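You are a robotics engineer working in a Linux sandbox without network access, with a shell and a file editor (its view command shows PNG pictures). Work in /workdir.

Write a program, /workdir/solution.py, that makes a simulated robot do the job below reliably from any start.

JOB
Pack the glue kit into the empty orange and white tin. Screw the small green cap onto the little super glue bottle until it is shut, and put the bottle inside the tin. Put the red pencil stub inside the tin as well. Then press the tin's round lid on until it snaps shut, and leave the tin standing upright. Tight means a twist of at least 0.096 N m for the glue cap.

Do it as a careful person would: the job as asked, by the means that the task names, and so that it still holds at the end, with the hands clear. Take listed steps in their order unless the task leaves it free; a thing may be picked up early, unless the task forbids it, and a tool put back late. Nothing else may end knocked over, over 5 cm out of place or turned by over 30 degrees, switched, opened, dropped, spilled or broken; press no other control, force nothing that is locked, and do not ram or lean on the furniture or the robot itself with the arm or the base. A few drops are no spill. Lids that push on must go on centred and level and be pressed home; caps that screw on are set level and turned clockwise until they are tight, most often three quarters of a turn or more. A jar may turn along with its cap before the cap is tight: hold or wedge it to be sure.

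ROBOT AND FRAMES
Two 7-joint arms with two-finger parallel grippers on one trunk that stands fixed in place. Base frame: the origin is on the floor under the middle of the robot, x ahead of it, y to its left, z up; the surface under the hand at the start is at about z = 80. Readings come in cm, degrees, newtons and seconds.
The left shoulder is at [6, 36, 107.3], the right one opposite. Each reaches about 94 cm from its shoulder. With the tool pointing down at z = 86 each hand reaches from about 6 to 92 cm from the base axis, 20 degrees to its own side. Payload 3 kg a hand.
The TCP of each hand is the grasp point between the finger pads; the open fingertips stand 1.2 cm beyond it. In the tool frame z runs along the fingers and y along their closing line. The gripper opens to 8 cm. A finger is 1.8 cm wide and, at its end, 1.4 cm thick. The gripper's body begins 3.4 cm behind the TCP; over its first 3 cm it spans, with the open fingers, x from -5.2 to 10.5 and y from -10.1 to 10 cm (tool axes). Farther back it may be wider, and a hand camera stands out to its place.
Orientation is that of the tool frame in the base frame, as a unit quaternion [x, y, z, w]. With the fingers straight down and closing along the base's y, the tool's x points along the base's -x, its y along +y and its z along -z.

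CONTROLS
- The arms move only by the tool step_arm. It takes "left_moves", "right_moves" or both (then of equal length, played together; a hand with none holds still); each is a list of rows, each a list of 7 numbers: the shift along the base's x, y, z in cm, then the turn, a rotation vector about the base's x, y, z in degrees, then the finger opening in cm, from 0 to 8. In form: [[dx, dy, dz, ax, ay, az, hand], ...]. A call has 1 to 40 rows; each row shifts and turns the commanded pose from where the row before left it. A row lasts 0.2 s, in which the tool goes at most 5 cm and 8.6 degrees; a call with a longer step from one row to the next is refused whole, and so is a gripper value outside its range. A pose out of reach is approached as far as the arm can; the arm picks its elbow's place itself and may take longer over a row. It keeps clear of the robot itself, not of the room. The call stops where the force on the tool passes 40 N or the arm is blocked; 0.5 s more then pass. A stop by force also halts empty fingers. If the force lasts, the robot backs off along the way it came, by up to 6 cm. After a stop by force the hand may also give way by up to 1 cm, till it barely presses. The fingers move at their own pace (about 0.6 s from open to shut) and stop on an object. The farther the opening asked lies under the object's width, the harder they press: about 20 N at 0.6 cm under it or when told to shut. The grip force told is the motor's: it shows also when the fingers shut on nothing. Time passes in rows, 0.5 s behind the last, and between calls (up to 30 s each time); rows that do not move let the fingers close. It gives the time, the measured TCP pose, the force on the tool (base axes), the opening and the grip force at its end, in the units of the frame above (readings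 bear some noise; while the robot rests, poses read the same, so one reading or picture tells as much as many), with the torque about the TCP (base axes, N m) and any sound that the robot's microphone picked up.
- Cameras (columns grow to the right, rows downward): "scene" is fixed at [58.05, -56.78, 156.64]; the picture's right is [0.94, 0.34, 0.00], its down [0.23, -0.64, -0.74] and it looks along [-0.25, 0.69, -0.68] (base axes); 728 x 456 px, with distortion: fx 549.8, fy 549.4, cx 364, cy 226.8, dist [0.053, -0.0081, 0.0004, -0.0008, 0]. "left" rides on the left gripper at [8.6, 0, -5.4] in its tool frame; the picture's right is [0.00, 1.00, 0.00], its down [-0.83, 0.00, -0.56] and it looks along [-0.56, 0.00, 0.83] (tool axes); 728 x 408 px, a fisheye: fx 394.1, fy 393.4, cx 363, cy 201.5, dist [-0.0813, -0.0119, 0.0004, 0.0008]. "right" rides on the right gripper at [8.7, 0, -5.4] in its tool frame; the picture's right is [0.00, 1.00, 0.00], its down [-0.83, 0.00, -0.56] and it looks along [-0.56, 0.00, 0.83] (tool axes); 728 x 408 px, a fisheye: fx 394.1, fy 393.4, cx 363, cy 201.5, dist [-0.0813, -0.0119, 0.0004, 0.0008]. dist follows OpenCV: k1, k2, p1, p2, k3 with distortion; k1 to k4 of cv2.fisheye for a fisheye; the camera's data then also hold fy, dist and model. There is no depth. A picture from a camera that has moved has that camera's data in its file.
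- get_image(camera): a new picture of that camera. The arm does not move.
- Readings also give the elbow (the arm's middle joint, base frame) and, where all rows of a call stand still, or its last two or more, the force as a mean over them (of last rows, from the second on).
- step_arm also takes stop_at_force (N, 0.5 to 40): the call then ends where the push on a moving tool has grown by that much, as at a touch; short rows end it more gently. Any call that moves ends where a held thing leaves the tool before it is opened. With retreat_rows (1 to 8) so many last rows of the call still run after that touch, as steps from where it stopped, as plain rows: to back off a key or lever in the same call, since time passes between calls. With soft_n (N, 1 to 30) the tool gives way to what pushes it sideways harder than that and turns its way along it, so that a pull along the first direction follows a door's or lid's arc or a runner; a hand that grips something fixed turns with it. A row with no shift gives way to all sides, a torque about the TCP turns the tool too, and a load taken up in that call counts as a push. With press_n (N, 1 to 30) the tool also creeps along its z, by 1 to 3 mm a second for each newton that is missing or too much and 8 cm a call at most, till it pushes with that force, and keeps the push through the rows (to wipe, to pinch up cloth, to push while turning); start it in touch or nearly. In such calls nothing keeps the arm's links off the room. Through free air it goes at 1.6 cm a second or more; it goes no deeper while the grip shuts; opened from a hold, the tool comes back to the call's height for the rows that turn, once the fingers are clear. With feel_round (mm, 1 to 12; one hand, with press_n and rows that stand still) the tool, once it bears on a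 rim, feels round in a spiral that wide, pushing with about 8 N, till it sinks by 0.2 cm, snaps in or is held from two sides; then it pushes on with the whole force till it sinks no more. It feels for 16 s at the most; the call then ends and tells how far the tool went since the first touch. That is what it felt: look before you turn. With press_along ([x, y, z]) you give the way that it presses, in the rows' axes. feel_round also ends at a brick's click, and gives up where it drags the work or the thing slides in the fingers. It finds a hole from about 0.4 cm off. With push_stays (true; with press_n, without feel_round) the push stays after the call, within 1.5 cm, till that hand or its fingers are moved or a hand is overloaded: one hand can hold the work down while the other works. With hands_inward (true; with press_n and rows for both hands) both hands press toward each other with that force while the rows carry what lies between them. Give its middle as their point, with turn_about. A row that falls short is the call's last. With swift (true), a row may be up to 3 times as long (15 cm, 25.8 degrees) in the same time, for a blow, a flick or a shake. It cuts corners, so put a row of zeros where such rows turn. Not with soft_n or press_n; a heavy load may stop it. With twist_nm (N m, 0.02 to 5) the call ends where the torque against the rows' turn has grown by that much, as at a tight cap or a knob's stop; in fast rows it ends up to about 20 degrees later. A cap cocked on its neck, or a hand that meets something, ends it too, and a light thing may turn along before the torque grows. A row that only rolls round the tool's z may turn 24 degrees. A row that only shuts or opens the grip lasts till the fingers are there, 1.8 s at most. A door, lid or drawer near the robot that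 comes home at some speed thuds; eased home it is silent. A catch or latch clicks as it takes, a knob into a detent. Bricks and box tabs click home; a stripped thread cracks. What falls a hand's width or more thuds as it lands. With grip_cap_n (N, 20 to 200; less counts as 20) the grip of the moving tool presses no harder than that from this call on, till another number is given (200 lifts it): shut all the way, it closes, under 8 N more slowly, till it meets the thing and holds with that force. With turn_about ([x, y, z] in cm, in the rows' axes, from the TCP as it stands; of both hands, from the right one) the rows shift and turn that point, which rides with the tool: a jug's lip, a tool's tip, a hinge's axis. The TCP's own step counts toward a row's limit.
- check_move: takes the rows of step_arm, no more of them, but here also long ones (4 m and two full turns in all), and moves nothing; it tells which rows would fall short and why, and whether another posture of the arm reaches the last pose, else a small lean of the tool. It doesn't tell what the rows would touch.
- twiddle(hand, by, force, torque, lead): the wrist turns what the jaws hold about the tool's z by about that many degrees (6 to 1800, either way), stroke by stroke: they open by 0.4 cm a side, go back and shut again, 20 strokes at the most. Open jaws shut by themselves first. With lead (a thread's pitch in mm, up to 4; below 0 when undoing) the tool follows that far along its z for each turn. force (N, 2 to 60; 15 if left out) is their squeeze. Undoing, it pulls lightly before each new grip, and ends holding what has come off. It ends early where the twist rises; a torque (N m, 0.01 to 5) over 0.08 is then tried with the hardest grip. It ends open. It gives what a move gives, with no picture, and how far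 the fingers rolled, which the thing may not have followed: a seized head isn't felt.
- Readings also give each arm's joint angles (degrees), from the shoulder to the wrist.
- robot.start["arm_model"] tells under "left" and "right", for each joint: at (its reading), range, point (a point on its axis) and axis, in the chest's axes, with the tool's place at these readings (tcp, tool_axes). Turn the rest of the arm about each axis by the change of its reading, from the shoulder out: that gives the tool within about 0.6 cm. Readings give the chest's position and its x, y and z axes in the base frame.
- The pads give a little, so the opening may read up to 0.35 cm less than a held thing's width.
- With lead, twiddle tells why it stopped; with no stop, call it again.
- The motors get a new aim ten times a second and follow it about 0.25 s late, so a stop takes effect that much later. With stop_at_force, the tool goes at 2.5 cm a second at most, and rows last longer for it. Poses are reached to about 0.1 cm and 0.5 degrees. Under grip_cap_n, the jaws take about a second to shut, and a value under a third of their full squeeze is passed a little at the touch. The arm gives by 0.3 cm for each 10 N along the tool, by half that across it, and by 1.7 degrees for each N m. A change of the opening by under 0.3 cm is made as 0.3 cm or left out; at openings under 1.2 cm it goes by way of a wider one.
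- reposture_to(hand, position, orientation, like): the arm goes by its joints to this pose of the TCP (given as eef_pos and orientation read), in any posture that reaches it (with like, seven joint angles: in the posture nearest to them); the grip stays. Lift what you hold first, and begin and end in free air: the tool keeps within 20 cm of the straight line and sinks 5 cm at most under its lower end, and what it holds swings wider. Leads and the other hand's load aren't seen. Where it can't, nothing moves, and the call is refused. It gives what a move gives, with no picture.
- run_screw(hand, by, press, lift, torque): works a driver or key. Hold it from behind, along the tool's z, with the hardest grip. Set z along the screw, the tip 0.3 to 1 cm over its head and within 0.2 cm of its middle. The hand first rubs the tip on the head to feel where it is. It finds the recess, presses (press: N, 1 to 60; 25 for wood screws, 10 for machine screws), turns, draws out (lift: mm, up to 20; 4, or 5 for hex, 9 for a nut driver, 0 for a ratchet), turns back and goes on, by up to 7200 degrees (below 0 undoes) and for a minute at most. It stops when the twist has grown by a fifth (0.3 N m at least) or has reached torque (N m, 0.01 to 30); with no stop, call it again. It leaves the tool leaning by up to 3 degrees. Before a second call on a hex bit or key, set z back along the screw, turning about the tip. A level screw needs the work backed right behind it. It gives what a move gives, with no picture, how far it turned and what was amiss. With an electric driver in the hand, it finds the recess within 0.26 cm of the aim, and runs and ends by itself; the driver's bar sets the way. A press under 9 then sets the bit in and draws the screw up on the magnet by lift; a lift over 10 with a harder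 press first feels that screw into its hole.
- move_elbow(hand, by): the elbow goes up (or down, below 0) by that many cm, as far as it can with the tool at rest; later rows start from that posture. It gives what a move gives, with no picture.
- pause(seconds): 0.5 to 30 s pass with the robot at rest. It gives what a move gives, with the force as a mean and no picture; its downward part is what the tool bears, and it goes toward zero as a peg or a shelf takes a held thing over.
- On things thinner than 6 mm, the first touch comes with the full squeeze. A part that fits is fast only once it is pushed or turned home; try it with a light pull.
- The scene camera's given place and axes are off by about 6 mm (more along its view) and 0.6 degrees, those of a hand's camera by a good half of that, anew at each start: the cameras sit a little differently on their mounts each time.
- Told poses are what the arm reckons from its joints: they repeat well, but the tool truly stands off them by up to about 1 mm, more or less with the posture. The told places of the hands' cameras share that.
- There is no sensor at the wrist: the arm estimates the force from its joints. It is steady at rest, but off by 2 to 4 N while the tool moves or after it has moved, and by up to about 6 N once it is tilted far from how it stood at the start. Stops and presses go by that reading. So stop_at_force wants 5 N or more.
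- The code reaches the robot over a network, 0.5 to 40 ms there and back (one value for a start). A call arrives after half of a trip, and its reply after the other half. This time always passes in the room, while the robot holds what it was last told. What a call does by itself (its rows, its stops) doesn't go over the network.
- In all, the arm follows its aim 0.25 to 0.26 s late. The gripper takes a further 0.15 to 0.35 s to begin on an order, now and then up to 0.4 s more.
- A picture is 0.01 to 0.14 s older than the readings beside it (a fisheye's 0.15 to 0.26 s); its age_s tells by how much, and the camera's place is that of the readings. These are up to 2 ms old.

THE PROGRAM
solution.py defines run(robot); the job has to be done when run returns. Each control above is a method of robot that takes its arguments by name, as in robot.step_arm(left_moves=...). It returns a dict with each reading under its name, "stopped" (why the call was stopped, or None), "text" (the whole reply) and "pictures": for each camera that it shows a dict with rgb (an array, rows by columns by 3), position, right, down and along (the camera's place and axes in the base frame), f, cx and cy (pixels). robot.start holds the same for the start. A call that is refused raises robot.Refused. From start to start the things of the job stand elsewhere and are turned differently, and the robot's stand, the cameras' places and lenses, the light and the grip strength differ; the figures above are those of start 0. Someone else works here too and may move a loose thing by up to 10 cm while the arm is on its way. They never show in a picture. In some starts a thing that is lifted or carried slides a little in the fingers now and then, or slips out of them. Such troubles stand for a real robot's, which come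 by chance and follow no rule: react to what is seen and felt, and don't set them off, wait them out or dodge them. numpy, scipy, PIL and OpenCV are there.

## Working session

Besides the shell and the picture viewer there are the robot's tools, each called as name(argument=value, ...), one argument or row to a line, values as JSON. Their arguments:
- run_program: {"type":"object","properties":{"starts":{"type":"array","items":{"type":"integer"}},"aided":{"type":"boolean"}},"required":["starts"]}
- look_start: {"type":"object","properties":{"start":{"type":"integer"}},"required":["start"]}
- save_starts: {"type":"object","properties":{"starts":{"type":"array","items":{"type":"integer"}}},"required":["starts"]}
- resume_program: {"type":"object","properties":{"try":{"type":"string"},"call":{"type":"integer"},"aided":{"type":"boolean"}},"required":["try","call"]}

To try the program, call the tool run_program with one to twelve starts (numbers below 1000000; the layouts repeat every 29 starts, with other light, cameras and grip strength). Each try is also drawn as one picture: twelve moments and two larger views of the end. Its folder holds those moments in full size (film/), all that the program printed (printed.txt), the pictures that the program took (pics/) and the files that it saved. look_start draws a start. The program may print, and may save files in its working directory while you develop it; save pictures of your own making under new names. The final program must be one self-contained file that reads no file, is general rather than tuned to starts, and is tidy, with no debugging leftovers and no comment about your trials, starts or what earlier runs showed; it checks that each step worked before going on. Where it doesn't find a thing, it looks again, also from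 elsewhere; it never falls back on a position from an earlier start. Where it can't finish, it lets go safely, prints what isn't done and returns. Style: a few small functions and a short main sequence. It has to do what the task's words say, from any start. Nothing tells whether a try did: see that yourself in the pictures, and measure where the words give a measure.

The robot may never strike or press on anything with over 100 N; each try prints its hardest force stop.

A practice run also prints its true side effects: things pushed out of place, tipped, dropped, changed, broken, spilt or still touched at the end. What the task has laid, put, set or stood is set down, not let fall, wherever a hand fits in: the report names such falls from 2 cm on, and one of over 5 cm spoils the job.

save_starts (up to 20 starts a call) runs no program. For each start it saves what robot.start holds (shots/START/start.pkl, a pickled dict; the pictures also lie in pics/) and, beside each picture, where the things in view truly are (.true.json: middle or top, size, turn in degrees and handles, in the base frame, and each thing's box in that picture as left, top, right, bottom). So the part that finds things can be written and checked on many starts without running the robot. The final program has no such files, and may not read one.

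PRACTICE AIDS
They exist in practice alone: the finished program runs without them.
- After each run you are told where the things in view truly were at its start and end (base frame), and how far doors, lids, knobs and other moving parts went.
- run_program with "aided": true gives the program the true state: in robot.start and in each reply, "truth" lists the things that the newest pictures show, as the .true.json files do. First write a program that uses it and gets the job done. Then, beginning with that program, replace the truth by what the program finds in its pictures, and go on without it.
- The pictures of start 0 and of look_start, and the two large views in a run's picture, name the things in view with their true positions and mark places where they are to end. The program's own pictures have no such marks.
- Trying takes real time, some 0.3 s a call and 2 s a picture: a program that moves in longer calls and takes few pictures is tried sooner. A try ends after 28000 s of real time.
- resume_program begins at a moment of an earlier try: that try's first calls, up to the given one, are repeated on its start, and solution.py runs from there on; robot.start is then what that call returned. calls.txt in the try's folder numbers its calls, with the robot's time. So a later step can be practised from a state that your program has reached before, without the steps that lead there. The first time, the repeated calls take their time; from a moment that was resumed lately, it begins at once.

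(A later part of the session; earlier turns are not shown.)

```bash
cd /workdir && sed -n 830,1252p solution.py
```

```text
def stand_up(bench, middle, top):
    """Lays the fallen thing crosswise where there is room, takes it at a slant and swings it upright."""
    yaw = free_yaw(bench, at(middle, TABLE + FINGER), (top, top + 180))
    middle, top = look_at_lying(bench, middle, yaw)
    bench.sink("left", at(middle, TABLE + FINGER + 0.2), in_line(top, yaw))
    bench.take("left", "cap")
    spot = open_spot(bench, "left")
    across = bench.outward("left", spot) - 90
    set_down(bench, "left", spot, across + (0 if abs(near_turn(top, yaw) - yaw) < 90 else 180))
    middle, top = look_at_lying(bench, spot, across)
    top = near_turn(top, across)
    if abs(top - across) > 50:
        raise Trouble("the fallen cap points the wrong way")
    hold = middle + 0.6 * heading(top) + (0.5 if bench.capped else 0.75) * UP
    bench.move("left", hold - 5 * attitude(top, -47).apply(UP), top, -47.0, speed=2)
    bench.sink("left", hold)
    bench.take("left", "cap")
    set_down(bench, "left", hold, across, 43.0 if bench.capped else 32.0)


def check_standing(bench, views):
    """Stands the cap up if it lies, and has the step begun again."""
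    standing = np.mean([search([view], CAP, bench.where["cap"], (3, 3, 0))[1] for view in views])
    contrast, middle, top = lying_pose(views, lying_middle(bench, bench.where["cap"]))
    if contrast > standing:
        stand_up(bench, middle, top)
        raise Trouble("the cap had fallen over")
    bench.capped = bench.tight = False


# ---------------------------------------------------------------- the glue

CAP_GRIP = CAP_H - 0.5              # height of the TCP over the held cap's lower edge
GRIP_HEIGHT = CAP_SHUT + CAP_GRIP   # and over the foot of the capped bottle
NOZZLE_TOP, COLLAR_TOP = TABLE + 7.8, TABLE + 5.8
STOW_SIDE = -45.0       # the bottle stands on this side of the tin's middle, the pencil goes opposite


def take_cap(bench):
    """Picks up the loose cap with the left hand; gives the middle of its lower edge in the tool's frame."""
    z = TABLE + CAP_GRIP
    bench.opening["left"] = 4.0
    views = bench.look_round("left", "cap")
    if "cap" in bench.handled:
        check_standing(bench, views)
    bench.calibrate("left", "cap", views)
    yaw = free_yaw(bench, at(bench.where["cap"], z), range(0, 360, 10))
    bench.opening["left"] = 4.0
    views += [bench.aim("left", "cap", height, yaw, span=span) for height, span in ((z + 3.2, 1.5), (z, 0.7))]
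    bench.calibrate("left", "cap", views)
    bench.settle("left", at(bench.where["cap"], z), yaw)
    bench.take("left", "cap")
    if hollow(views[-2], bench.where["cap"] + CAP_H * UP, UPRIGHT):
        spot = open_spot(bench, "left")
        set_down(bench, "left", spot, bench.outward("left", spot) - 90, -45.0)
        raise Trouble("the cap stood on its head")
    view = bench.look("left")
    cap = fit([view], CAP, search([view], CAP, bench.where["cap"], (0.5, 0.5, 0))[0])[0]
    return bench.rotation("left").inv().apply(cap - bench.place("left"))


def held_cap(bench, view, edge):
    """Where the held cap's lower edge is now; it may have slid down the fingers since `edge` was taken."""
    bench.check_hold("left")
    turn = bench.rotation("left")
    place, contrast = search([view], CAP, bench.place("left") + turn.apply(edge), (0, 0.3, 1.6), turn * FLIP)
    if contrast < 0.15:
        raise Trouble("the cap sits askew in the fingers")
    return fit([view], CAP, place, (0.03, 0.2, 0.5, 0, 0), turn * FLIP)[0]


def line_up(bench, view, edge, height, offset=(0, 0)):
    """Brings the held cap's lower edge to this height over the neck, or ahead and aside of it by the offset."""
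    bench.where["bottle"] = bench.sight([view], "bottle", 0.8)
    yaw, place = bench.angles("left")[0], bench.place("left")
    goal = at(bench.where["bottle"], height) + offset[0] * heading(yaw) + offset[1] * heading(yaw + 90)
    way = goal - held_cap(bench, view, edge)
    if np.hypot(*way[:2]) > 0.25:
        bench.move("left", place + at(way, 0), speed=0.8)
    bench.settle("left", place + way, yaw)


def start_cap(bench, edge):
    """Sets the held cap on the neck, till the bottle comes along when it is lifted, and gives it half a turn."""
    yaw = bench.outward("left", bench.where["bottle"]) + 85
    line_up(bench, bench.aim("left", "bottle", NOZZLE_TOP + 2 + edge[2], yaw), edge, NOZZLE_TOP + 0.4)
    line_up(bench, bench.look("left"), edge, COLLAR_TOP + 0.8)
    view = bench.look("left")
    offsets = [(0.04 * ahead, 0.06 * aside)
               for ahead in range(-6, 7) for aside in range(-2, 3) if (ahead + aside) % 2 == 0]
    for offset in sorted(offsets, key=lambda offset: np.hypot(offset[0], 1.4 * offset[1]))[:21]:
        line_up(bench, view, edge, COLLAR_TOP + 0.3, offset)
        bench.touch("left", bench.place("left")[2] - 1.2, speed=0.15)
        seated = bench.place("left")
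        bench.shift({"left": 1.2 * UP}, 0.5)
        view = bench.look("left")
        if search([view], BOTTLE, bench.where["bottle"] + 0.6 * UP, (0, 0, 1.0))[0][2] > TABLE + 0.6:
            bench.move("left", seated, speed=0.3, stop_at_force=8)
            bench.capped = True
            bench.roll("left", 200, 12, press_n=6)
            return
    raise Trouble("the cap does not go onto the neck")


def take_bottle(bench):
    """Picks up the standing bottle by its cap."""
    z = TABLE + GRIP_HEIGHT
    yaw = bench.outward("left", bench.where["fitted cap"])
    bench.opening["left"] = 4.0
    for height, span in ((z + 6, 2.5), (z + 2.5, 1.0)):
        bench.aim("left", "fitted cap", height, yaw, span=span)
    bench.sink("left", at(bench.where["fitted cap"], z))
    bench.take("left", "cap")


def hanging_bottle(bench, views):
    """The foot and the frame of the capped bottle, which is about in line with the left hand."""
    frame = bench.rotation("left") * FLIP
    foot = search(views, CAPPED, bench.place("left") - frame.apply(GRIP_HEIGHT * UP), (0, 0.5, 1.6), frame)[0]
    return fit(views, CAPPED, foot, (0.3, 0.3, 0.5, 3, 3), frame)


def meeting_place(bench):
    """A place that both hands reach, near the left one and well away from the tin's mouth."""
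    def worth(spot):
        gap = min(dist(start + share * (spot - start), tin) for share in np.linspace(0, 1, 12))
        return min(gap, 10) + min(dist(spot - 3 * heading(90), tin), 15) - 0.1 * dist(spot, start)

    start, tin = bench.place("left"), bench.where["tin"]
    return max((np.array([x, y, 102.0]) for x in range(45, 59, 2) for y in range(-6, 25, 2)), key=worth)


def face_cap(bench):
    """Lines the open left hand up with the cap of the bottle in the right one, rolled back for a stroke."""
    views = [bench.look("left")]
    bench.roll("left", -80)
    views.append(bench.look("left"))
    foot, frame = hanging_bottle(bench, views)
    axis = frame.apply(UP)
    way = foot + axis * GRIP_HEIGHT - bench.place("left")
    turn = np.degrees(np.cross(bench.rotation("left").apply(UP), -axis))
    bench.play({"left": [[*way / 4, *turn / 4, bench.opening["left"]]] * 4})


def tighten(bench):
    """The right hand holds the bottle while the left one turns the cap till it slips in the fingers."""
    spot = meeting_place(bench)
    down, across = attitude(-90, 45).apply(UP), attitude(90, 45).apply(UP)
    standby = spot + 5.3 * down - 10 * across
    bench.opening["right"] = 7.0
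    bench.move_all({"left": (spot, -90.0, 45.0), "right": (standby, 90.0, 45.0)})
    foot, frame = hanging_bottle(bench, [bench.look("left")])
    bench.check_hold("left")
    bench.move("right", foot + frame.apply(2.3 * UP), speed=2)
    bench.take("right", "bottle")
    bench.grip("left", 3.5)
    face_cap(bench)
    for strokes in (3, 2, 2):
        for _ in range(strokes):
            bench.take("left", "cap", force=28)
            bench.roll("left", 170, 12)
            bench.grip("left", 3.5)
            bench.check_hold("right")
            bench.roll("left", -170)
        bench.tight = "twist" in str(bench.call("twiddle", hand="left", by=90, torque=1.3 * TIGHT, lead=0.1)["stopped"])
        if bench.tight:
            break
    bench.roll("left", (bench.rotation("left").inv() * attitude(-90, 45)).as_rotvec(degrees=True)[2])
    bench.take("left", "cap")
    bench.grip("right", 7.0)
    bench.move("right", standby)
    bench.move("left", spot, STOW_SIDE, 0.0)
    bench.park("right")
    if not bench.tight:
        raise Trouble("the cap does not get tight")


def stow_bottle(bench):
    aside = heading(STOW_SIDE)
    bench.aim("left", "tin", TIN_TOP + 10.5, STOW_SIDE, aside)
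    view = bench.aim("left", "tin", TIN_TOP + 4, STOW_SIDE, aside, within=0.4)
    drop = bench.place("left")[2] - held_cap(bench, view, CAP_GRIP * UP)[2] + CAP_SHUT
    lowest = max(TIN_TOP - 3.2, TABLE + 0.3 + drop)
    bench.sink("left", at(bench.where["tin"] + aside, lowest + 0.6))
    bench.touch("left", lowest)
    bench.grip("left", 2.2)
    bench.rise("left", TRAVEL + 1)


def pack_glue(bench):
    bench.survey(("tin", "cap", "fitted cap", "bottle", "pencil", "lid"),
                 {"tin", "cap", "bottle"}, {"tin", "fitted cap"})
    if bench.tight and bench.in_tin(GREEN):
        return
    bench.capped |= "fitted cap" in bench.where
    if bench.capped:
        bench.where.pop("bottle", None)
    make_room(bench, ("cap", "fitted cap", "bottle"), ("pencil", "lid"))
    bench.park("right")
    if "fitted cap" in bench.where:
        take_bottle(bench)
    else:
        start_cap(bench, take_cap(bench))
    bench.rise("left", TIN_TOP + 10.3, speed=3)
    if not bench.tight:
        tighten(bench)
    stow_bottle(bench)
    if not bench.in_tin(GREEN):
        raise Trouble("the bottle is not seen in the tin")


# ---------------------------------------------------------------- the pencil

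def take_pencil(bench):
    """Picks up the pencil; gives the hand that holds it."""
    _, _, hand, yaw = max(pencil_grasps(bench, bench.where["tin"]))
    bench.park(OTHER[hand])
    bench.opening[hand] = 3.0
    bench.aim(hand, "pencil", TRAVEL - 3, yaw, within=1.0)
    yaw = in_line(bench.pencil_yaw, yaw)
    if clearance(bench.where["pencil"], yaw, bench.where["tin"], TIN_R, TIN_TOP) < 0.3:
        make_room(bench, ("pencil",), ("lid",))
        raise Trouble("the pencil lay too near the tin")
    bench.aim(hand, "pencil", TABLE + 3.5, yaw, within=0.4)
    bench.sink(hand, at(bench.where["pencil"], TABLE + FINGER + 0.5), in_line(bench.pencil_yaw, yaw))
    bench.touch(hand, TABLE + FINGER - 0.5)
    bench.shift({hand: 0.15 * UP}, 1.0)
    bench.take(hand, "pencil")
    return hand


def pack_pencil(bench):
    bench.survey(("tin", "pencil", "lid"), {"tin", "pencil"})
    if "pencil" in bench.handled and (bench.in_tin(RED) or bench.pencil_stowed and "pencil" not in bench.where):
        return
    make_room(bench, ("pencil",), ("lid",))
    hand = take_pencil(bench)
    aside = -0.9 * heading(STOW_SIDE)
    yaw = bench.wrist_yaws(hand, bench.where["tin"], (STOW_SIDE + 90, STOW_SIDE - 90))[0]
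    bench.aim(hand, "tin", TIN_TOP + 3, yaw, aside, within=0.4)
    bench.check_hold(hand)
    bench.sink(hand, at(bench.where["tin"] + aside, TIN_TOP - 1.8))
    bench.check_hold(hand)
    bench.grip(hand, 1.6)
    bench.pencil_stowed = True
    if not bench.in_tin(RED):
        raise Trouble("the pencil is not seen in the tin")


# ---------------------------------------------------------------- the lid

LID_GRIP = 20.55        # between the two TCPs, when the backs of the open fingers squeeze the lid


def beside(bench, middle, z, reach, **options):
    """Takes the two hands to either side of a place."""
    bench.move_all({hand: (at(middle, z) + heading(90) * SIDE[hand] * reach, 0.0, 0.0) for hand in HANDS}, **options)


def between(bench):
    return (bench.place("left") + bench.place("right")) / 2


def carry(bench, goal, speed):
    bench.shift({hand: goal - between(bench) for hand in HANDS}, speed)
    if np.linalg.norm(between(bench) - goal) > 1.5:
        raise Trouble("the arms cannot carry the lid that way")


def take_lid(bench):
    """The lid is wider than a hand opens, so it is squeezed between the two hands."""
    bench.move("right", at(bench.where["lid"], TRAVEL + 3) - 14 * heading(90), 0.0)
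    beside(bench, bench.where["lid"], TRAVEL + 3, 14)
    beside(bench, bench.where["lid"], TRAVEL - 3, LID_REACH)
    beside(bench, bench.where["lid"], TABLE + 3, LID_REACH, speed=0.5, stop_at_force=10)
    if between(bench)[2] > TABLE + 3.5:
        raise Trouble("something is in the hands' way")
    bench.where["lid"] = bench.sight([bench.look("right")], "lid", 0.8)
    beside(bench, bench.where["lid"], TABLE + FINGER + 0.6, LID_REACH, speed=1)
    for hand in HANDS:
        bench.touch(hand, TABLE + FINGER - 0.6)
    bench.shift({hand: 0.04 * UP for hand in HANDS}, 1.0)
    inward = (dist(bench.place("left"), bench.place("right")) - LID_GRIP) / 2
    bench.shift({hand: -SIDE[hand] * inward * heading(90) for hand in HANDS}, 0.17)


def release_lid(bench):
    bench.shift({hand: 2.0 * SIDE[hand] * heading(90) for hand in HANDS}, 0.4)
    beside(bench, between(bench), TRAVEL + 3, 14)


def lay_lid(bench):
    make_room(bench, ("lid",))
    bench.park("left")
    bench.calibrate("right", "lid", bench.look_round("right", "lid"))
    bench.aim("right", "tin", TIN_TOP + 7, 0.0)
    make_room(bench, ("lid",))
    bench.park_both()
    bench.opening = {hand: 8.0 for hand in HANDS}
    bench.aim("right", "lid", TRAVEL - 3, 0.0)
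    take_lid(bench)
    home = between(bench)
    try:
        carry(bench, at(home, TIN_TOP + 4), 1.5)
        carry(bench, at(bench.where["tin"], TIN_TOP + 4), 1.5)
        views = [bench.look(hand) for hand in HANDS]
        lid, contrast = search(views, LID, between(bench) - FINGER * UP, (1.5, 1.5, 0))
        if contrast < 0.2:
            raise Trouble("the lid is not between the hands")
        lid, tin = fit(views, LID, lid, (1, 1, 0.3, 0, 0))[0], bench.sight(views, "tin", 1.5)
        goal = between(bench) + at(tin, LID_REST + 0.25) - lid
        carry(bench, goal + 0.7 * UP, 1.0)
    except Trouble:
        carry(bench, at(home, between(bench)[2]), 1.5)
        carry(bench, home + 0.1 * UP, 1.0)
        release_lid(bench)
        raise
    carry(bench, goal, 0.25)
    release_lid(bench)
    bench.where["tin"], bench.where["laid lid"] = tin, at(tin, LID_REST)


def lid_offset(bench, hand):
    """How far the lid lies off the tin's middle, by two views across each other."""
    views = [bench.aim(hand, "laid lid", TIN_TOP + 7, yaw, within=1.0) for yaw in (-SIDE[hand] * 90.0, 0.0)]
    lid = fit(views, LID, search(views, LID, bench.where["laid lid"], (1, 1, 0.5))[0], (1, 1, 0.5, 0, 0))[0]
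    bench.where["laid lid"] = at(lid, LID_REST)
    tin = fit(views, TIN_WALL, search(views, TIN_WALL, at(lid, TABLE), (1.5, 1.5, 0))[0])[0]
    return (lid - tin) * [1, 1, 0]


def nudge_lid(bench, hand, offset):
    """Pushes the lid's edge toward the tin's middle with the shut fingers."""
    outward = heading(bearing(offset))
    yaw = bench.wrist_yaws(hand, bench.where["laid lid"], (bearing(offset), bearing(-offset)))[0]
    contact = at(bench.where["laid lid"] + 5.95 * outward, TIN_TOP + FINGER + 0.1)
    bench.travel(hand, contact + outward + 2 * UP, yaw)
    bench.sink(hand, contact + outward)
    bench.move(hand, contact - offset, speed=0.2)
    bench.move(hand, contact + outward, speed=1)


def press_lid(bench):
    hand = max(HANDS, key=lambda hand: bench.spare_reach(hand, bench.where["laid lid"]))
    bench.park(OTHER[hand])
    bench.opening[hand] = 0.0
    for allowed in (0.18, 0.25, 0.3, 0.3):
        offset = lid_offset(bench, hand)
        if np.linalg.norm(offset) < allowed:
            break
        nudge_lid(bench, hand, offset)
    else:
        raise Trouble("the lid does not come to lie in the middle")
    bench.move(hand, at(bench.where["laid lid"], TIN_TOP + FINGER + 0.9), speed=2)
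    bench.move(hand, at(bench.where["laid lid"], TIN_TOP + FINGER - 1.5), speed=0.06, slack=5, stop_at_force=34)
    bench.rise(hand, TRAVEL)
    if "snap" not in bench.sounds:
        raise Trouble("the lid does not snap shut")


def shut_tin(bench):
    bench.survey(("tin", "lid", "laid lid"), {"tin", "lid"}, {"laid lid"})
    if "laid lid" not in bench.where:
        lay_lid(bench)
    press_lid(bench)


# ---------------------------------------------------------------- the job

def ready_right_camera(bench):
    bench.survey(("lid",), {"lid"})
    bench.park("left")
    bench.calibrate("right", "lid", bench.look_round("right", "lid"))


def let_go(bench):
    """Frees the hands after a trouble, without dropping anything."""
    if all(bench.holds(hand) for hand in HANDS):
        bench.grip("right", 7.0)
    for hand in HANDS:
        if not bench.holds(hand) and bench.opening[hand] == 0:
            bench.grip(hand, bench.width(hand) + 1.0)
    for hand in sorted(HANDS, key=bench.holds):
        if bench.load[hand] == "tin":
            bench.touch(hand, TIN_TOP - 1.0)
            bench.grip(hand, 4.0)
        along = bench.rotation(hand).apply(UP)
        if bench.place(hand)[2] < TIN_TOP + 10:
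            bench.shift({hand: along * (TIN_TOP + 10.5 - bench.place(hand)[2]) / min(along[2], -0.7)}, 3.0)
        if bench.holds(hand):
            spot = open_spot(bench, hand)
            set_down(bench, hand, spot, bench.outward(hand, spot))
        bench.park(hand)


def attempt(bench, step, tries=12):
    """Does a step, and begins it afresh after a trouble; gives the last trouble if it never worked."""
    for tried in range(tries):
        bench.troubles = tried
        try:
            return step(bench)
        except Trouble as trouble:
            last = trouble
            print(f"Beginning {step.__name__} again because {trouble}.")
        with contextlib.suppress(Trouble):
            let_go(bench)
    return last


STEPS = ((ready_right_camera, None), (pack_glue, "the glue is not capped and in the tin"),
         (pack_pencil, "the pencil is not in the tin"), (shut_tin, "the tin is not shut"))


def run(robot):
    bench = Bench(robot)
    for done, (step, _) in enumerate(STEPS):
        trouble = attempt(bench, step)
        if trouble:
            print(f"Stopped because {trouble}. Not done:", "; ".join(lack for _, lack in STEPS[done:] if lack))
            return
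    bench.park_both()
```

run_program(
  starts=[85,86,97,102,103,104,105,106,107,108,109,110],
  aided=false,
)

```text
start 85: the program ran to its end; ended at 446 s after 311 calls; force stops 0; side effects: none; picture: runs/073_start85/film.png
truly, at the start (base frame, cm): super glue bottle middle [50.6, 32.6, 83.9], turned 38.0 degrees; wood varnish tin middle [63.9, 20.0, 85.8], turned -93.0 degrees; pencil stub middle [57.7, 1.8, 80.4], turned -146.0 degrees; glue cap middle [52.0, 20.0, 81.4], turned -90.0 degrees; sanding block middle [62.5, -17.0, 81.5], turned -82.0 degrees
truly, at the end (base frame, cm): wood varnish tin middle [46.1, 15.1, 85.8], turned -90.0 degrees; lid middle [46.1, 15.1, 91.9], turned -90.0 degrees; maple test piece middle [64.0, -63.5, 80.9], turned -86.0 degrees; torn glue card middle [65.6, -34.7, 80.0], turned -15.0 degrees
truly, parts that move: bar clamp pad slides from -3 (shut) to 28 (open) mm: 0 at the start, 0 to 0 on the way, 0 at the end; bar clamp screw handle turns from -432 (shut) to 4032 (open) degrees: 0 at the start, 0 to 0 on the way, 0 at the end; bar clamp clutch lever turns from 0 (shut) to 14 (open) degrees: -0 at the start, -0 to -0 on the way, -0 at the end; bar clamp jaw slides from 30 (shut) to 325 (open) mm: 122.5 at the start, 122.5 to 122.5 on the way, 122.5 at the end; caliper slider slides from 0 (shut) to 150 (open) mm: 0 at the start, 0 to 0 on the way, 0 at the end; caliper power button slides from 0 (shut) to 1 (open) mm: -0 at the start, -0 to -0 on the way, -0 at the end; caliper zero button slides from 0 (shut) to 1 (open) mm: -0 at the start, -0 to -0 on the way, -0 at the end

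start 86: the program ran to its end; ended at 471 s after 332 calls; force stops 0; side effects: none; picture: runs/073_start86/film.png
truly, at the start (base frame, cm): super glue bottle middle [61.5, 30.1, 83.9], turned 97.0 degrees; wood varnish tin middle [62.4, 9.4, 85.8], turned 122.0 degrees; pencil stub middle [39.6, 15.4, 80.4], turned 169.0 degrees; sanding block middle [67.5, -7.0, 81.5], turned -82.0 degrees; bar clamp screw handle middle [81.4, 2.1, 81.3], turned to 0.0 degrees (shut -432.0, open 4032.0); lid middle [53.0, -18.0, 80.2], turned -90.0 degrees; bar clamp pad middle [85.6, -8.6, 81.3], slid to 0.0 (shut -0.3, open 2.8); torn glue card middle [70.6, -24.7, 80.0], turned -15.0 degrees; bar clamp clutch lever middle [88.1, -2.9, 81.3], turned to -0.0 degrees (shut 0.0, open 14.0); bar clamp jaw middle [89.6, -4.1, 81.3], slid to 12.25 (shut 3.0, open 32.5); glue cap middle [57.0, 30.0, 81.4], turned -90.0 degrees; card shim middle [83.5, -22.5, 80.0], turned -78.0 degrees; bar clamp middle [86.9, -0.8, 81.3], turned -69.0 degrees
truly, at the end (base frame, cm): wood varnish tin middle [62.5, 9.3, 85.8], turned 122.0 degrees; pencil stub middle [62.4, 10.6, 80.8], turned 45.0 degrees; maple test piece middle [69.0, -53.5, 80.9], turned -86.0 degrees
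truly, parts that move: bar clamp screw handle turns from -432 (shut) to 4032 (open) degrees: 0 at the start, 0 to 0 on the way, 0 at the end; bar clamp pad slides from -3 (shut) to 28 (open) mm: 0 at the start, 0 to 0 on the way, 0 at the end; bar clamp clutch lever turns from 0 (shut) to 14 (open) degrees: -0 at the start, -0 to -0 on the way, -0 at the end; bar clamp jaw slides from 30 (shut) to 325 (open) mm: 122.5 at the start, 122.5 to 122.5 on the way, 122.5 at the end; caliper slider slides from 0 (shut) to 150 (open) mm: 0 at the start, 0 to 0 on the way, 0 at the end; caliper zero button slides from 0 (shut) to 1 (open) mm: -0 at the start, -0 to -0 on the way, -0 at the end; caliper power button slides from 0 (shut) to 1 (open) mm: -0 at the start, -0 to -0 on the way, -0 at the end
Beginning pack_pencil again because the pencil is not where it was.

start 97: the program ran to its end; ended at 432 s after 310 calls; force stops 0; side effects: none; picture: runs/073_start97/film.png
truly, at the start (base frame, cm): super glue bottle middle [46.8, 21.3, 83.9], turned 41.0 degrees; wood varnish tin middle [49.0, 6.5, 85.8], turned 89.0 degrees; pencil stub middle [36.3, -25.6, 80.4], turned -13.0 degrees; glue cap middle [52.0, 25.0, 81.4], turned -90.0 degrees; pine spacer block middle [76.5, 40.0, 80.9], turned -10.0 degrees; sanding block middle [62.5, -12.0, 81.5], turned -82.0 degrees; lid middle [48.0, -23.0, 80.2], turned -90.0 degrees; clamping batten middle [84.5, 40.0, 80.9], turned -84.0 degrees
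truly, at the end (base frame, cm): wood varnish tin middle [56.8, 5.6, 85.8], turned 85.0 degrees; maple test piece middle [64.0, -58.5, 80.9], turned -86.0 degrees
truly, parts that move: bar clamp screw handle turns from -432 (shut) to 4032 (open) degrees: 0 at the start, 0 to 0 on the way, 0 at the end; bar clamp pad slides from -3 (shut) to 28 (open) mm: 0 at the start, 0 to 0 on the way, 0 at the end; bar clamp clutch lever turns from 0 (shut) to 14 (open) degrees: -0 at the start, -0 to -0 on the way, -0 at the end; bar clamp jaw slides from 30 (shut) to 325 (open) mm: 122.5 at the start, 122.5 to 122.5 on the way, 122.5 at the end; caliper power button slides from 0 (shut) to 1 (open) mm: -0 at the start, -0 to -0 on the way, -0 at the end; caliper slider slides from 0 (shut) to 150 (open) mm: 0 at the start, 0 to 0 on the way, 0 at the end; caliper zero button slides from 0 (shut) to 1 (open) mm: -0 at the start, -0 to -0 on the way, -0 at the end

start 102: the program ran to its end; ended at 660 s after 455 calls; force stops 0; side effects: none; picture: runs/073_start102/film.png
truly, at the start (base frame, cm): super glue bottle middle [56.4, 7.7, 83.9], turned -33.0 degrees; wood varnish tin middle [48.3, 18.0, 85.8], turned 76.0 degrees; pencil stub middle [48.5, -26.4, 80.4], turned 18.0 degrees; sanding block middle [62.5, -7.0, 81.5], turned -82.0 degrees; lid middle [48.0, -18.0, 80.2], turned -90.0 degrees; torn glue card middle [65.6, -24.7, 80.0], turned -15.0 degrees; glue cap middle [52.0, 30.0, 81.4], turned -90.0 degrees; bar clamp screw handle middle [76.4, 2.1, 81.3], turned to 0.0 degrees (shut -432.0, open 4032.0); bar clamp pad middle [80.6, -8.6, 81.3], slid to 0.0 (shut -0.3, open 2.8); card shim middle [78.5, -22.5, 80.0], turned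 -78.0 degrees; bar clamp clutch lever middle [83.1, -2.9, 81.3], turned to -0.0 degrees (shut 0.0, open 14.0)
truly, at the end (base frame, cm): wood varnish tin middle [38.9, 14.1, 85.8], turned 71.0 degrees; lid middle [38.9, 14.1, 91.9], turned -90.0 degrees; maple test piece middle [64.0, -53.5, 80.9], turned -86.0 degrees; glue cap middle [39.6, 13.4, 87.1], turned 134.0 degrees
truly, parts that move: bar clamp screw handle turns from -432 (shut) to 4032 (open) degrees: 0 at the start, 0 to 0 on the way, 0 at the end; bar clamp pad slides from -3 (shut) to 28 (open) mm: 0 at the start, 0 to 0 on the way, 0 at the end; bar clamp clutch lever turns from 0 (shut) to 14 (open) degrees: -0 at the start, -0 to -0 on the way, -0 at the end; bar clamp jaw slides from 30 (shut) to 325 (open) mm: 122.5 at the start, 122.5 to 122.5 on the way, 122.5 at the end; caliper slider slides from 0 (shut) to 150 (open) mm: 0 at the start, 0 to 0 on the way, 0 at the end
Beginning pack_glue again because a move ended early: stopped in row 4 (left hand): the held thing left the tool; the commanded pose is now the measured one.
Beginning pack_pencil again because a move ended early: stopped in row 7 (right hand): the held thing left the tool; the commanded pose is now the measured one.
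Beginning pack_pencil again because a move ended early: stopped in row 7 (right hand): the held thing left the tool; the commanded pose is now the measured one.

start 103: the program ran to its end; ended at 440 s after 297 calls; force stops 0; side effects: none; picture: runs/073_start103/film.png
truly, at the start (base frame, cm): super glue bottle middle [72.2, 34.9, 83.9], turned -65.0 degrees; wood varnish tin middle [46.8, 19.1, 85.8], turned -57.0 degrees; pencil stub middle [40.7, 4.9, 80.4], turned -51.0 degrees; sanding block middle [62.5, -7.0, 81.5], turned -82.0 degrees; lid middle [48.0, -18.0, 80.2], turned -90.0 degrees; glue cap middle [52.0, 30.0, 81.4], turned -90.0 degrees; bar clamp screw handle middle [76.4, 2.1, 81.3], turned to 0.0 degrees (shut -432.0, open 4032.0)
truly, at the end (base frame, cm): super glue bottle middle [40.9, 19.4, 84.3], turned -16.0 degrees; wood varnish tin middle [40.2, 20.1, 85.8], turned -59.0 degrees; lid middle [40.2, 20.1, 91.9], turned -91.0 degrees; glue cap middle [40.9, 19.4, 87.1], turned 143.0 degrees; maple test piece middle [64.0, -53.5, 80.9], turned -86.0 degrees
truly, parts that move: bar clamp screw handle turns from -432 (shut) to 4032 (open) degrees: 0 at the start, 0 to 0 on the way, 0 at the end; bar clamp pad slides from -3 (shut) to 28 (open) mm: 0 at the start, 0 to 0 on the way, 0 at the end; bar clamp clutch lever turns from 0 (shut) to 14 (open) degrees: -0 at the start, -0 to -0 on the way, -0 at the end; bar clamp jaw slides from 30 (shut) to 325 (open) mm: 122.5 at the start, 122.5 to 122.5 on the way, 122.5 at the end; caliper slider slides from 0 (shut) to 150 (open) mm: 0 at the start, 0 to 0 on the way, 0 at the end; caliper power button slides from 0 (shut) to 1 (open) mm: -0 at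 the start, -0 to -0 on the way, -0 at the end; caliper zero button slides from 0 (shut) to 1 (open) mm: -0 at the start, -0 to -0 on the way, -0 at the end

start 104: the program ran to its end; ended at 410 s after 292 calls; force stops 0; side effects: none; picture: runs/073_start104/film.png
truly, at the start (base frame, cm): super glue bottle middle [65.8, 6.8, 83.9], turned -138.0 degrees; wood varnish tin middle [45.5, 11.9, 85.8], turned 163.0 degrees; pencil stub middle [43.5, -29.5, 80.4], turned -175.0 degrees; glue cap middle [57.0, 25.0, 81.4], turned -90.0 degrees; lid middle [53.0, -23.0, 80.2], turned -90.0 degrees
truly, at the end (base frame, cm): wood varnish tin middle [45.6, 11.9, 85.8], turned 163.0 degrees; lid middle [45.6, 11.9, 91.9], turned -91.0 degrees
truly, parts that move: bar clamp screw handle turns from -432 (shut) to 4032 (open) degrees: 0 at the start, 0 to 0 on the way, 0 at the end; bar clamp pad slides from -3 (shut) to 28 (open) mm: 0 at the start, 0 to 0 on the way, 0 at the end; bar clamp jaw slides from 30 (shut) to 325 (open) mm: 122.5 at the start, 122.5 to 122.5 on the way, 122.5 at the end; bar clamp clutch lever turns from 0 (shut) to 14 (open) degrees: -0 at the start, -0 to -0 on the way, -0 at the end; caliper slider slides from 0 (shut) to 150 (open) mm: 0 at the start, 0 to 0 on the way, 0 at the end; caliper power button slides from 0 (shut) to 1 (open) mm: -0 at the start, -0 to -0 on the way, -0 at the end; caliper zero button slides from 0 (shut) to 1 (open) mm: -0 at the start, -0 to -0 on the way, -0 at the end

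start 105: the program ran to its end; ended at 429 s after 316 calls; force stops 0; side effects: none; picture: runs/073_start105/film.png
truly, at the start (base frame, cm): super glue bottle middle [48.3, 37.8, 83.9], turned 97.0 degrees; wood varnish tin middle [48.1, 0.9, 85.8], turned 3.0 degrees; pencil stub middle [55.9, -6.1, 80.4], turned -79.0 degrees; glue cap middle [52.0, 25.0, 81.4], turned -90.0 degrees; sanding block middle [62.5, -12.0, 81.5], turned -82.0 degrees; lid middle [48.0, -23.0, 80.2], turned -90.0 degrees; pine spacer block middle [76.5, 40.0, 80.9], turned -10.0 degrees
truly, at the end (base frame, cm): wood varnish tin middle [48.6, 6.9, 85.8], turned 3.0 degrees; maple test piece middle [64.0, -58.5, 80.9], turned -86.0 degrees
truly, parts that move: bar clamp screw handle turns from -432 (shut) to 4032 (open) degrees: 0 at the start, 0 to 0 on the way, 0 at the end; bar clamp pad slides from -3 (shut) to 28 (open) mm: 0 at the start, 0 to 0 on the way, 0 at the end; bar clamp clutch lever turns from 0 (shut) to 14 (open) degrees: -0 at the start, -0 to -0 on the way, -0 at the end; bar clamp jaw slides from 30 (shut) to 325 (open) mm: 122.5 at the start, 122.5 to 122.5 on the way, 122.5 at the end; caliper power button slides from 0 (shut) to 1 (open) mm: -0 at the start, -0 to -0 on the way, -0 at the end; caliper slider slides from 0 (shut) to 150 (open) mm: 0 at the start, 0 to 0 on the way, 0 at the end; caliper zero button slides from 0 (shut) to 1 (open) mm: -0 at the start, -0 to -0 on the way, -0 at the end

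start 106: the program ran to its end; ended at 433 s after 303 calls; force stops 0; side effects: none; picture: runs/073_start106/film.png
truly, at the start (base frame, cm): super glue bottle middle [69.2, 26.7, 83.9], turned 66.0 degrees; wood varnish tin middle [37.4, 11.3, 85.8], turned 42.0 degrees; pencil stub middle [36.2, -31.3, 80.4], turned -81.0 degrees; sanding block middle [62.5, -17.0, 81.5], turned -82.0 degrees; glue cap middle [52.0, 20.0, 81.4], turned -90.0 degrees; lid middle [48.0, -28.0, 80.2], turned -90.0 degrees; torn glue card middle [65.6, -34.7, 80.0], turned -15.0 degrees; bar clamp screw handle middle [76.4, -7.9, 81.3], turned to 0.0 degrees (shut -432.0, open 4032.0); bar clamp pad middle [80.6, -18.6, 81.3], slid to 0.0 (shut -0.3, open 2.8); bar clamp clutch lever middle [83.1, -12.9, 81.3], turned to -0.0 degrees (shut 0.0, open 14.0); card shim middle [78.5, -32.5, 80.0], turned -78.0 degrees; bar clamp jaw middle [84.6, -14.1, 81.3], slid to 12.25 (shut 3.0, open 32.5); bar clamp middle [81.9, -10.8, 81.3], turned -69.0 degrees
truly, at the end (base frame, cm): super glue bottle middle [38.3, 10.6, 84.3], turned 135.0 degrees; wood varnish tin middle [37.6, 11.4, 85.8], turned 42.0 degrees; lid middle [37.6, 11.4, 91.9], turned -90.0 degrees; maple test piece middle [64.0, -63.5, 80.9], turned -86.0 degrees; torn glue card middle [65.6, -34.7, 80.0], turned -15.0 degrees
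truly, parts that move: bar clamp screw handle turns from -432 (shut) to 4032 (open) degrees: 0 at the start, 0 to 0 on the way, 0 at the end; bar clamp pad slides from -3 (shut) to 28 (open) mm: 0 at the start, 0 to 0 on the way, 0 at the end; bar clamp clutch lever turns from 0 (shut) to 14 (open) degrees: -0 at the start, -0 to -0 on the way, -0 at the end; bar clamp jaw slides from 30 (shut) to 325 (open) mm: 122.5 at the start, 122.5 to 122.5 on the way, 122.5 at the end; caliper slider slides from 0 (shut) to 150 (open) mm: 0 at the start, 0 to 0 on the way, 0 at the end
Beginning pack_pencil again because the pencil is not where it was.

start 107: the program ran to its end; ended at 514 s after 371 calls; force stops 0; side effects: none; picture: runs/073_start107/film.png
truly, at the start (base frame, cm): super glue bottle middle [63.3, -0.8, 83.9], turned 158.0 degrees; wood varnish tin middle [54.6, 3.1, 85.8], turned 94.0 degrees; pencil stub middle [49.2, -12.4, 80.4], turned -162.0 degrees; glue cap middle [52.0, 20.0, 81.4], turned -90.0 degrees; sanding block middle [62.5, -17.0, 81.5], turned -82.0 degrees; lid middle [48.0, -28.0, 80.2], turned -90.0 degrees; torn glue card middle [65.6, -34.7, 80.0], turned -15.0 degrees; pine spacer block middle [76.5, 35.0, 80.9], turned -10.0 degrees; bar clamp screw handle middle [76.4, -7.9, 81.3], turned to 0.0 degrees (shut -432.0, open 4032.0); bar clamp pad middle [80.6, -18.6, 81.3], slid to 0.0 (shut -0.3, open 2.8)
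truly, at the end (base frame, cm): super glue bottle middle [44.3, 4.9, 84.3], turned -109.0 degrees; wood varnish tin middle [43.7, 5.7, 85.8], turned 93.0 degrees; maple test piece middle [64.0, -63.5, 80.9], turned -86.0 degrees; torn glue card middle [65.6, -34.7, 80.0], turned -15.0 degrees
truly, parts that move: bar clamp screw handle turns from -432 (shut) to 4032 (open) degrees: 0 at the start, 0 to 0 on the way, 0 at the end; bar clamp pad slides from -3 (shut) to 28 (open) mm: 0 at the start, 0 to 0 on the way, 0 at the end; bar clamp clutch lever turns from 0 (shut) to 14 (open) degrees: -0 at the start, -0 to -0 on the way, -0 at the end; bar clamp jaw slides from 30 (shut) to 325 (open) mm: 122.5 at the start, 122.5 to 122.5 on the way, 122.5 at the end; caliper slider slides from 0 (shut) to 150 (open) mm: 0 at the start, 0 to 0 on the way, 0 at the end; caliper power button slides from 0 (shut) to 1 (open) mm: -0 at the start, -0 to -0 on the way, -0 at the end; caliper zero button slides from 0 (shut) to 1 (open) mm: -0 at the start, -0 to -0 on the way, -0 at the end
Beginning pack_glue again because the tin is not where it was.
Beginning pack_pencil again because the pencil is not seen in the tin.

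start 108: the program ran to its end; ended at 431 s after 304 calls; force stops 0; side effects: none; picture: runs/073_start108/film.png
truly, at the start (base frame, cm): super glue bottle middle [56.5, 11.1, 83.9], turned -85.0 degrees; wood varnish tin middle [37.2, -4.0, 85.8], turned 38.0 degrees; pencil stub middle [55.4, -29.9, 80.4], turned -66.0 degrees; sanding block middle [62.5, -17.0, 81.5], turned -82.0 degrees; torn glue card middle [65.6, -34.7, 80.0], turned -15.0 degrees; glue cap middle [52.0, 20.0, 81.4], turned -90.0 degrees; lid middle [48.0, -28.0, 80.2], turned -90.0 degrees; card shim middle [78.5, -32.5, 80.0], turned -78.0 degrees; bar clamp pad middle [80.6, -18.6, 81.3], slid to 0.0 (shut -0.3, open 2.8); card shim middle [81.0, -38.5, 80.0], turned -110.0 degrees; bar clamp screw handle middle [76.4, -7.9, 81.3], turned to 0.0 degrees (shut -432.0, open 4032.0); bar clamp clutch lever middle [83.1, -12.9, 81.3], turned to -0.0 degrees (shut 0.0, open 14.0); bar clamp jaw middle [84.6, -14.1, 81.3], slid to 12.25 (shut 3.0, open 32.5); bar clamp middle [81.9, -10.8, 81.3], turned -69.0 degrees
truly, at the end (base frame, cm): wood varnish tin middle [37.2, -4.1, 85.8], turned 38.0 degrees; maple test piece middle [64.0, -63.5, 80.9], turned -86.0 degrees; torn glue card middle [65.6, -34.7, 80.0], turned -15.0 degrees
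truly, parts that move: bar clamp pad slides from -3 (shut) to 28 (open) mm: 0 at the start, 0 to 0 on the way, 0 at the end; bar clamp screw handle turns from -432 (shut) to 4032 (open) degrees: 0 at the start, 0 to 0 on the way, 0 at the end; bar clamp clutch lever turns from 0 (shut) to 14 (open) degrees: -0 at the start, -0 to -0 on the way, -0 at the end; bar clamp jaw slides from 30 (shut) to 325 (open) mm: 122.5 at the start, 122.5 to 122.5 on the way, 122.5 at the end; caliper slider slides from 0 (shut) to 150 (open) mm: 0 at the start, 0 to 0 on the way, 0 at the end; caliper power button slides from 0 (shut) to 1 (open) mm: -0 at the start, -0 to -0 on the way, -0 at the end; caliper zero button slides from 0 (shut) to 1 (open) mm: -0 at the start, -0 to -0 on the way, -0 at the end
Beginning pack_pencil again because a move ended early: stopped in row 1 (right hand): the held thing left the tool; the commanded pose is now the measured one.

start 109: the program ran to its end; ended at 425 s after 303 calls; force stops 0; side effects: none; picture: runs/073_start109/film.png
truly, at the start (base frame, cm): super glue bottle middle [59.3, 24.3, 83.9], turned -114.0 degrees; wood varnish tin middle [56.7, 14.7, 85.8], turned -108.0 degrees; pencil stub middle [46.2, 8.3, 80.4], turned 94.0 degrees; sanding block middle [62.5, -12.0, 81.5], turned -82.0 degrees; glue cap middle [52.0, 25.0, 81.4], turned -90.0 degrees; bar clamp screw handle middle [76.4, -2.9, 81.3], turned to 0.0 degrees (shut -432.0, open 4032.0); bar clamp pad middle [80.6, -13.6, 81.3], slid to 0.0 (shut -0.3, open 2.8); bar clamp clutch lever middle [83.1, -7.9, 81.3], turned to -0.0 degrees (shut 0.0, open 14.0); torn glue card middle [65.6, -29.7, 80.0], turned -15.0 degrees;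 lid middle [48.0, -23.0, 80.2], turned -90.0 degrees; bar clamp jaw middle [84.6, -9.1, 81.3], slid to 12.25 (shut 3.0, open 32.5); bar clamp middle [81.9, -5.8, 81.3], turned -69.0 degrees; card shim middle [78.5, -27.5, 80.0], turned -78.0 degrees
truly, at the end (base frame, cm): wood varnish tin middle [65.3, 5.7, 85.8], turned -111.0 degrees; maple test piece middle [64.0, -58.5, 80.9], turned -86.0 degrees
truly, parts that move: bar clamp screw handle turns from -432 (shut) to 4032 (open) degrees: 0 at the start, 0 to 0 on the way, 0 at the end; bar clamp pad slides from -3 (shut) to 28 (open) mm: 0 at the start, 0 to 0 on the way, 0 at the end; bar clamp clutch lever turns from 0 (shut) to 14 (open) degrees: -0 at the start, -0 to -0 on the way, -0 at the end; bar clamp jaw slides from 30 (shut) to 325 (open) mm: 122.5 at the start, 122.5 to 122.5 on the way, 122.5 at the end; caliper slider slides from 0 (shut) to 150 (open) mm: 0 at the start, 0 to 0 on the way, 0 at the end; caliper zero button slides from 0 (shut) to 1 (open) mm: -0 at the start, -0 to -0 on the way, -0 at the end; caliper power button slides from 0 (shut) to 1 (open) mm: -0 at the start, -0 to -0 on the way, -0 at the end

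start 110: the program ran to its end; ended at 400 s after 288 calls; force stops 0; side effects: none; picture: runs/073_start110/film.png
truly, at the start (base frame, cm): super glue bottle middle [67.4, 20.1, 83.9], turned 102.0 degrees; wood varnish tin middle [48.8, -5.2, 85.8], turned 73.0 degrees; pencil stub middle [41.9, -16.5, 80.4], turned 62.0 degrees; glue cap middle [57.0, 25.0, 81.4], turned -90.0 degrees; sanding block middle [67.5, -12.0, 81.5], turned -82.0 degrees; lid middle [53.0, -23.0, 80.2], turned -90.0 degrees; torn glue card middle [70.6, -29.7, 80.0], turned -15.0 degrees
truly, at the end (base frame, cm): super glue bottle middle [45.2, 4.9, 84.3], turned 147.0 degrees; wood varnish tin middle [44.7, 5.7, 85.8], turned 74.0 degrees
truly, parts that move: bar clamp screw handle turns from -432 (shut) to 4032 (open) degrees: 0 at the start, 0 to 0 on the way, 0 at the end; bar clamp pad slides from -3 (shut) to 28 (open) mm: 0 at the start, 0 to 0 on the way, 0 at the end; bar clamp jaw slides from 30 (shut) to 325 (open) mm: 122.5 at the start, 122.5 to 122.5 on the way, 122.5 at the end; bar clamp clutch lever turns from 0 (shut) to 14 (open) degrees: -0 at the start, -0 to -0 on the way, -0 at the end; caliper slider slides from 0 (shut) to 150 (open) mm: 0 at the start, 0 to 0 on the way, 0 at the end; caliper power button slides from 0 (shut) to 1 (open) mm: -0 at the start, -0 to -0 on the way, -0 at the end; caliper zero button slides from 0 (shut) to 1 (open) mm: -0 at the start, -0 to -0 on the way, -0 at the end
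```

```bash
cd /workdir && ls runs/073_start108 runs/073_start108/film && python3 - <<'E'
from PIL import Image, ImageDraw
import glob
S=[85,86,97,102,103,104,105,106,107,108,109,110]
ims=[]
for s in S:
    f=sorted(glob.glob(f'runs/073_start{s}/film/11_*.png'))[-1]
    im=Image.open(f).convert('RGB'); 
    im=im.resize((560,int(560*im.height/im.width)))
    ImageDraw.Draw(im).text((5,5),str(s),fill=(255,255,0)); ims.append(im)
w,h=ims[0].size
M=Image.new('RGB',(w*3,h*4))
for i,im in enumerate(ims): M.paste(im,((i%3)*w,(i//3)*h))
M.save('/tmp/m.png')
E
```

```text
runs/073_start108:
calls.txt
film
film.png
pics
printed.txt
solution.py

runs/073_start108/film:
00_0s.png
01_29s.png
02_47s.png
03_73s.png
04_96s.png
05_121s.png
06_142s.png
07_186s.png
08_237s.png
09_295s.png
10_351s.png
11_431s.png
```

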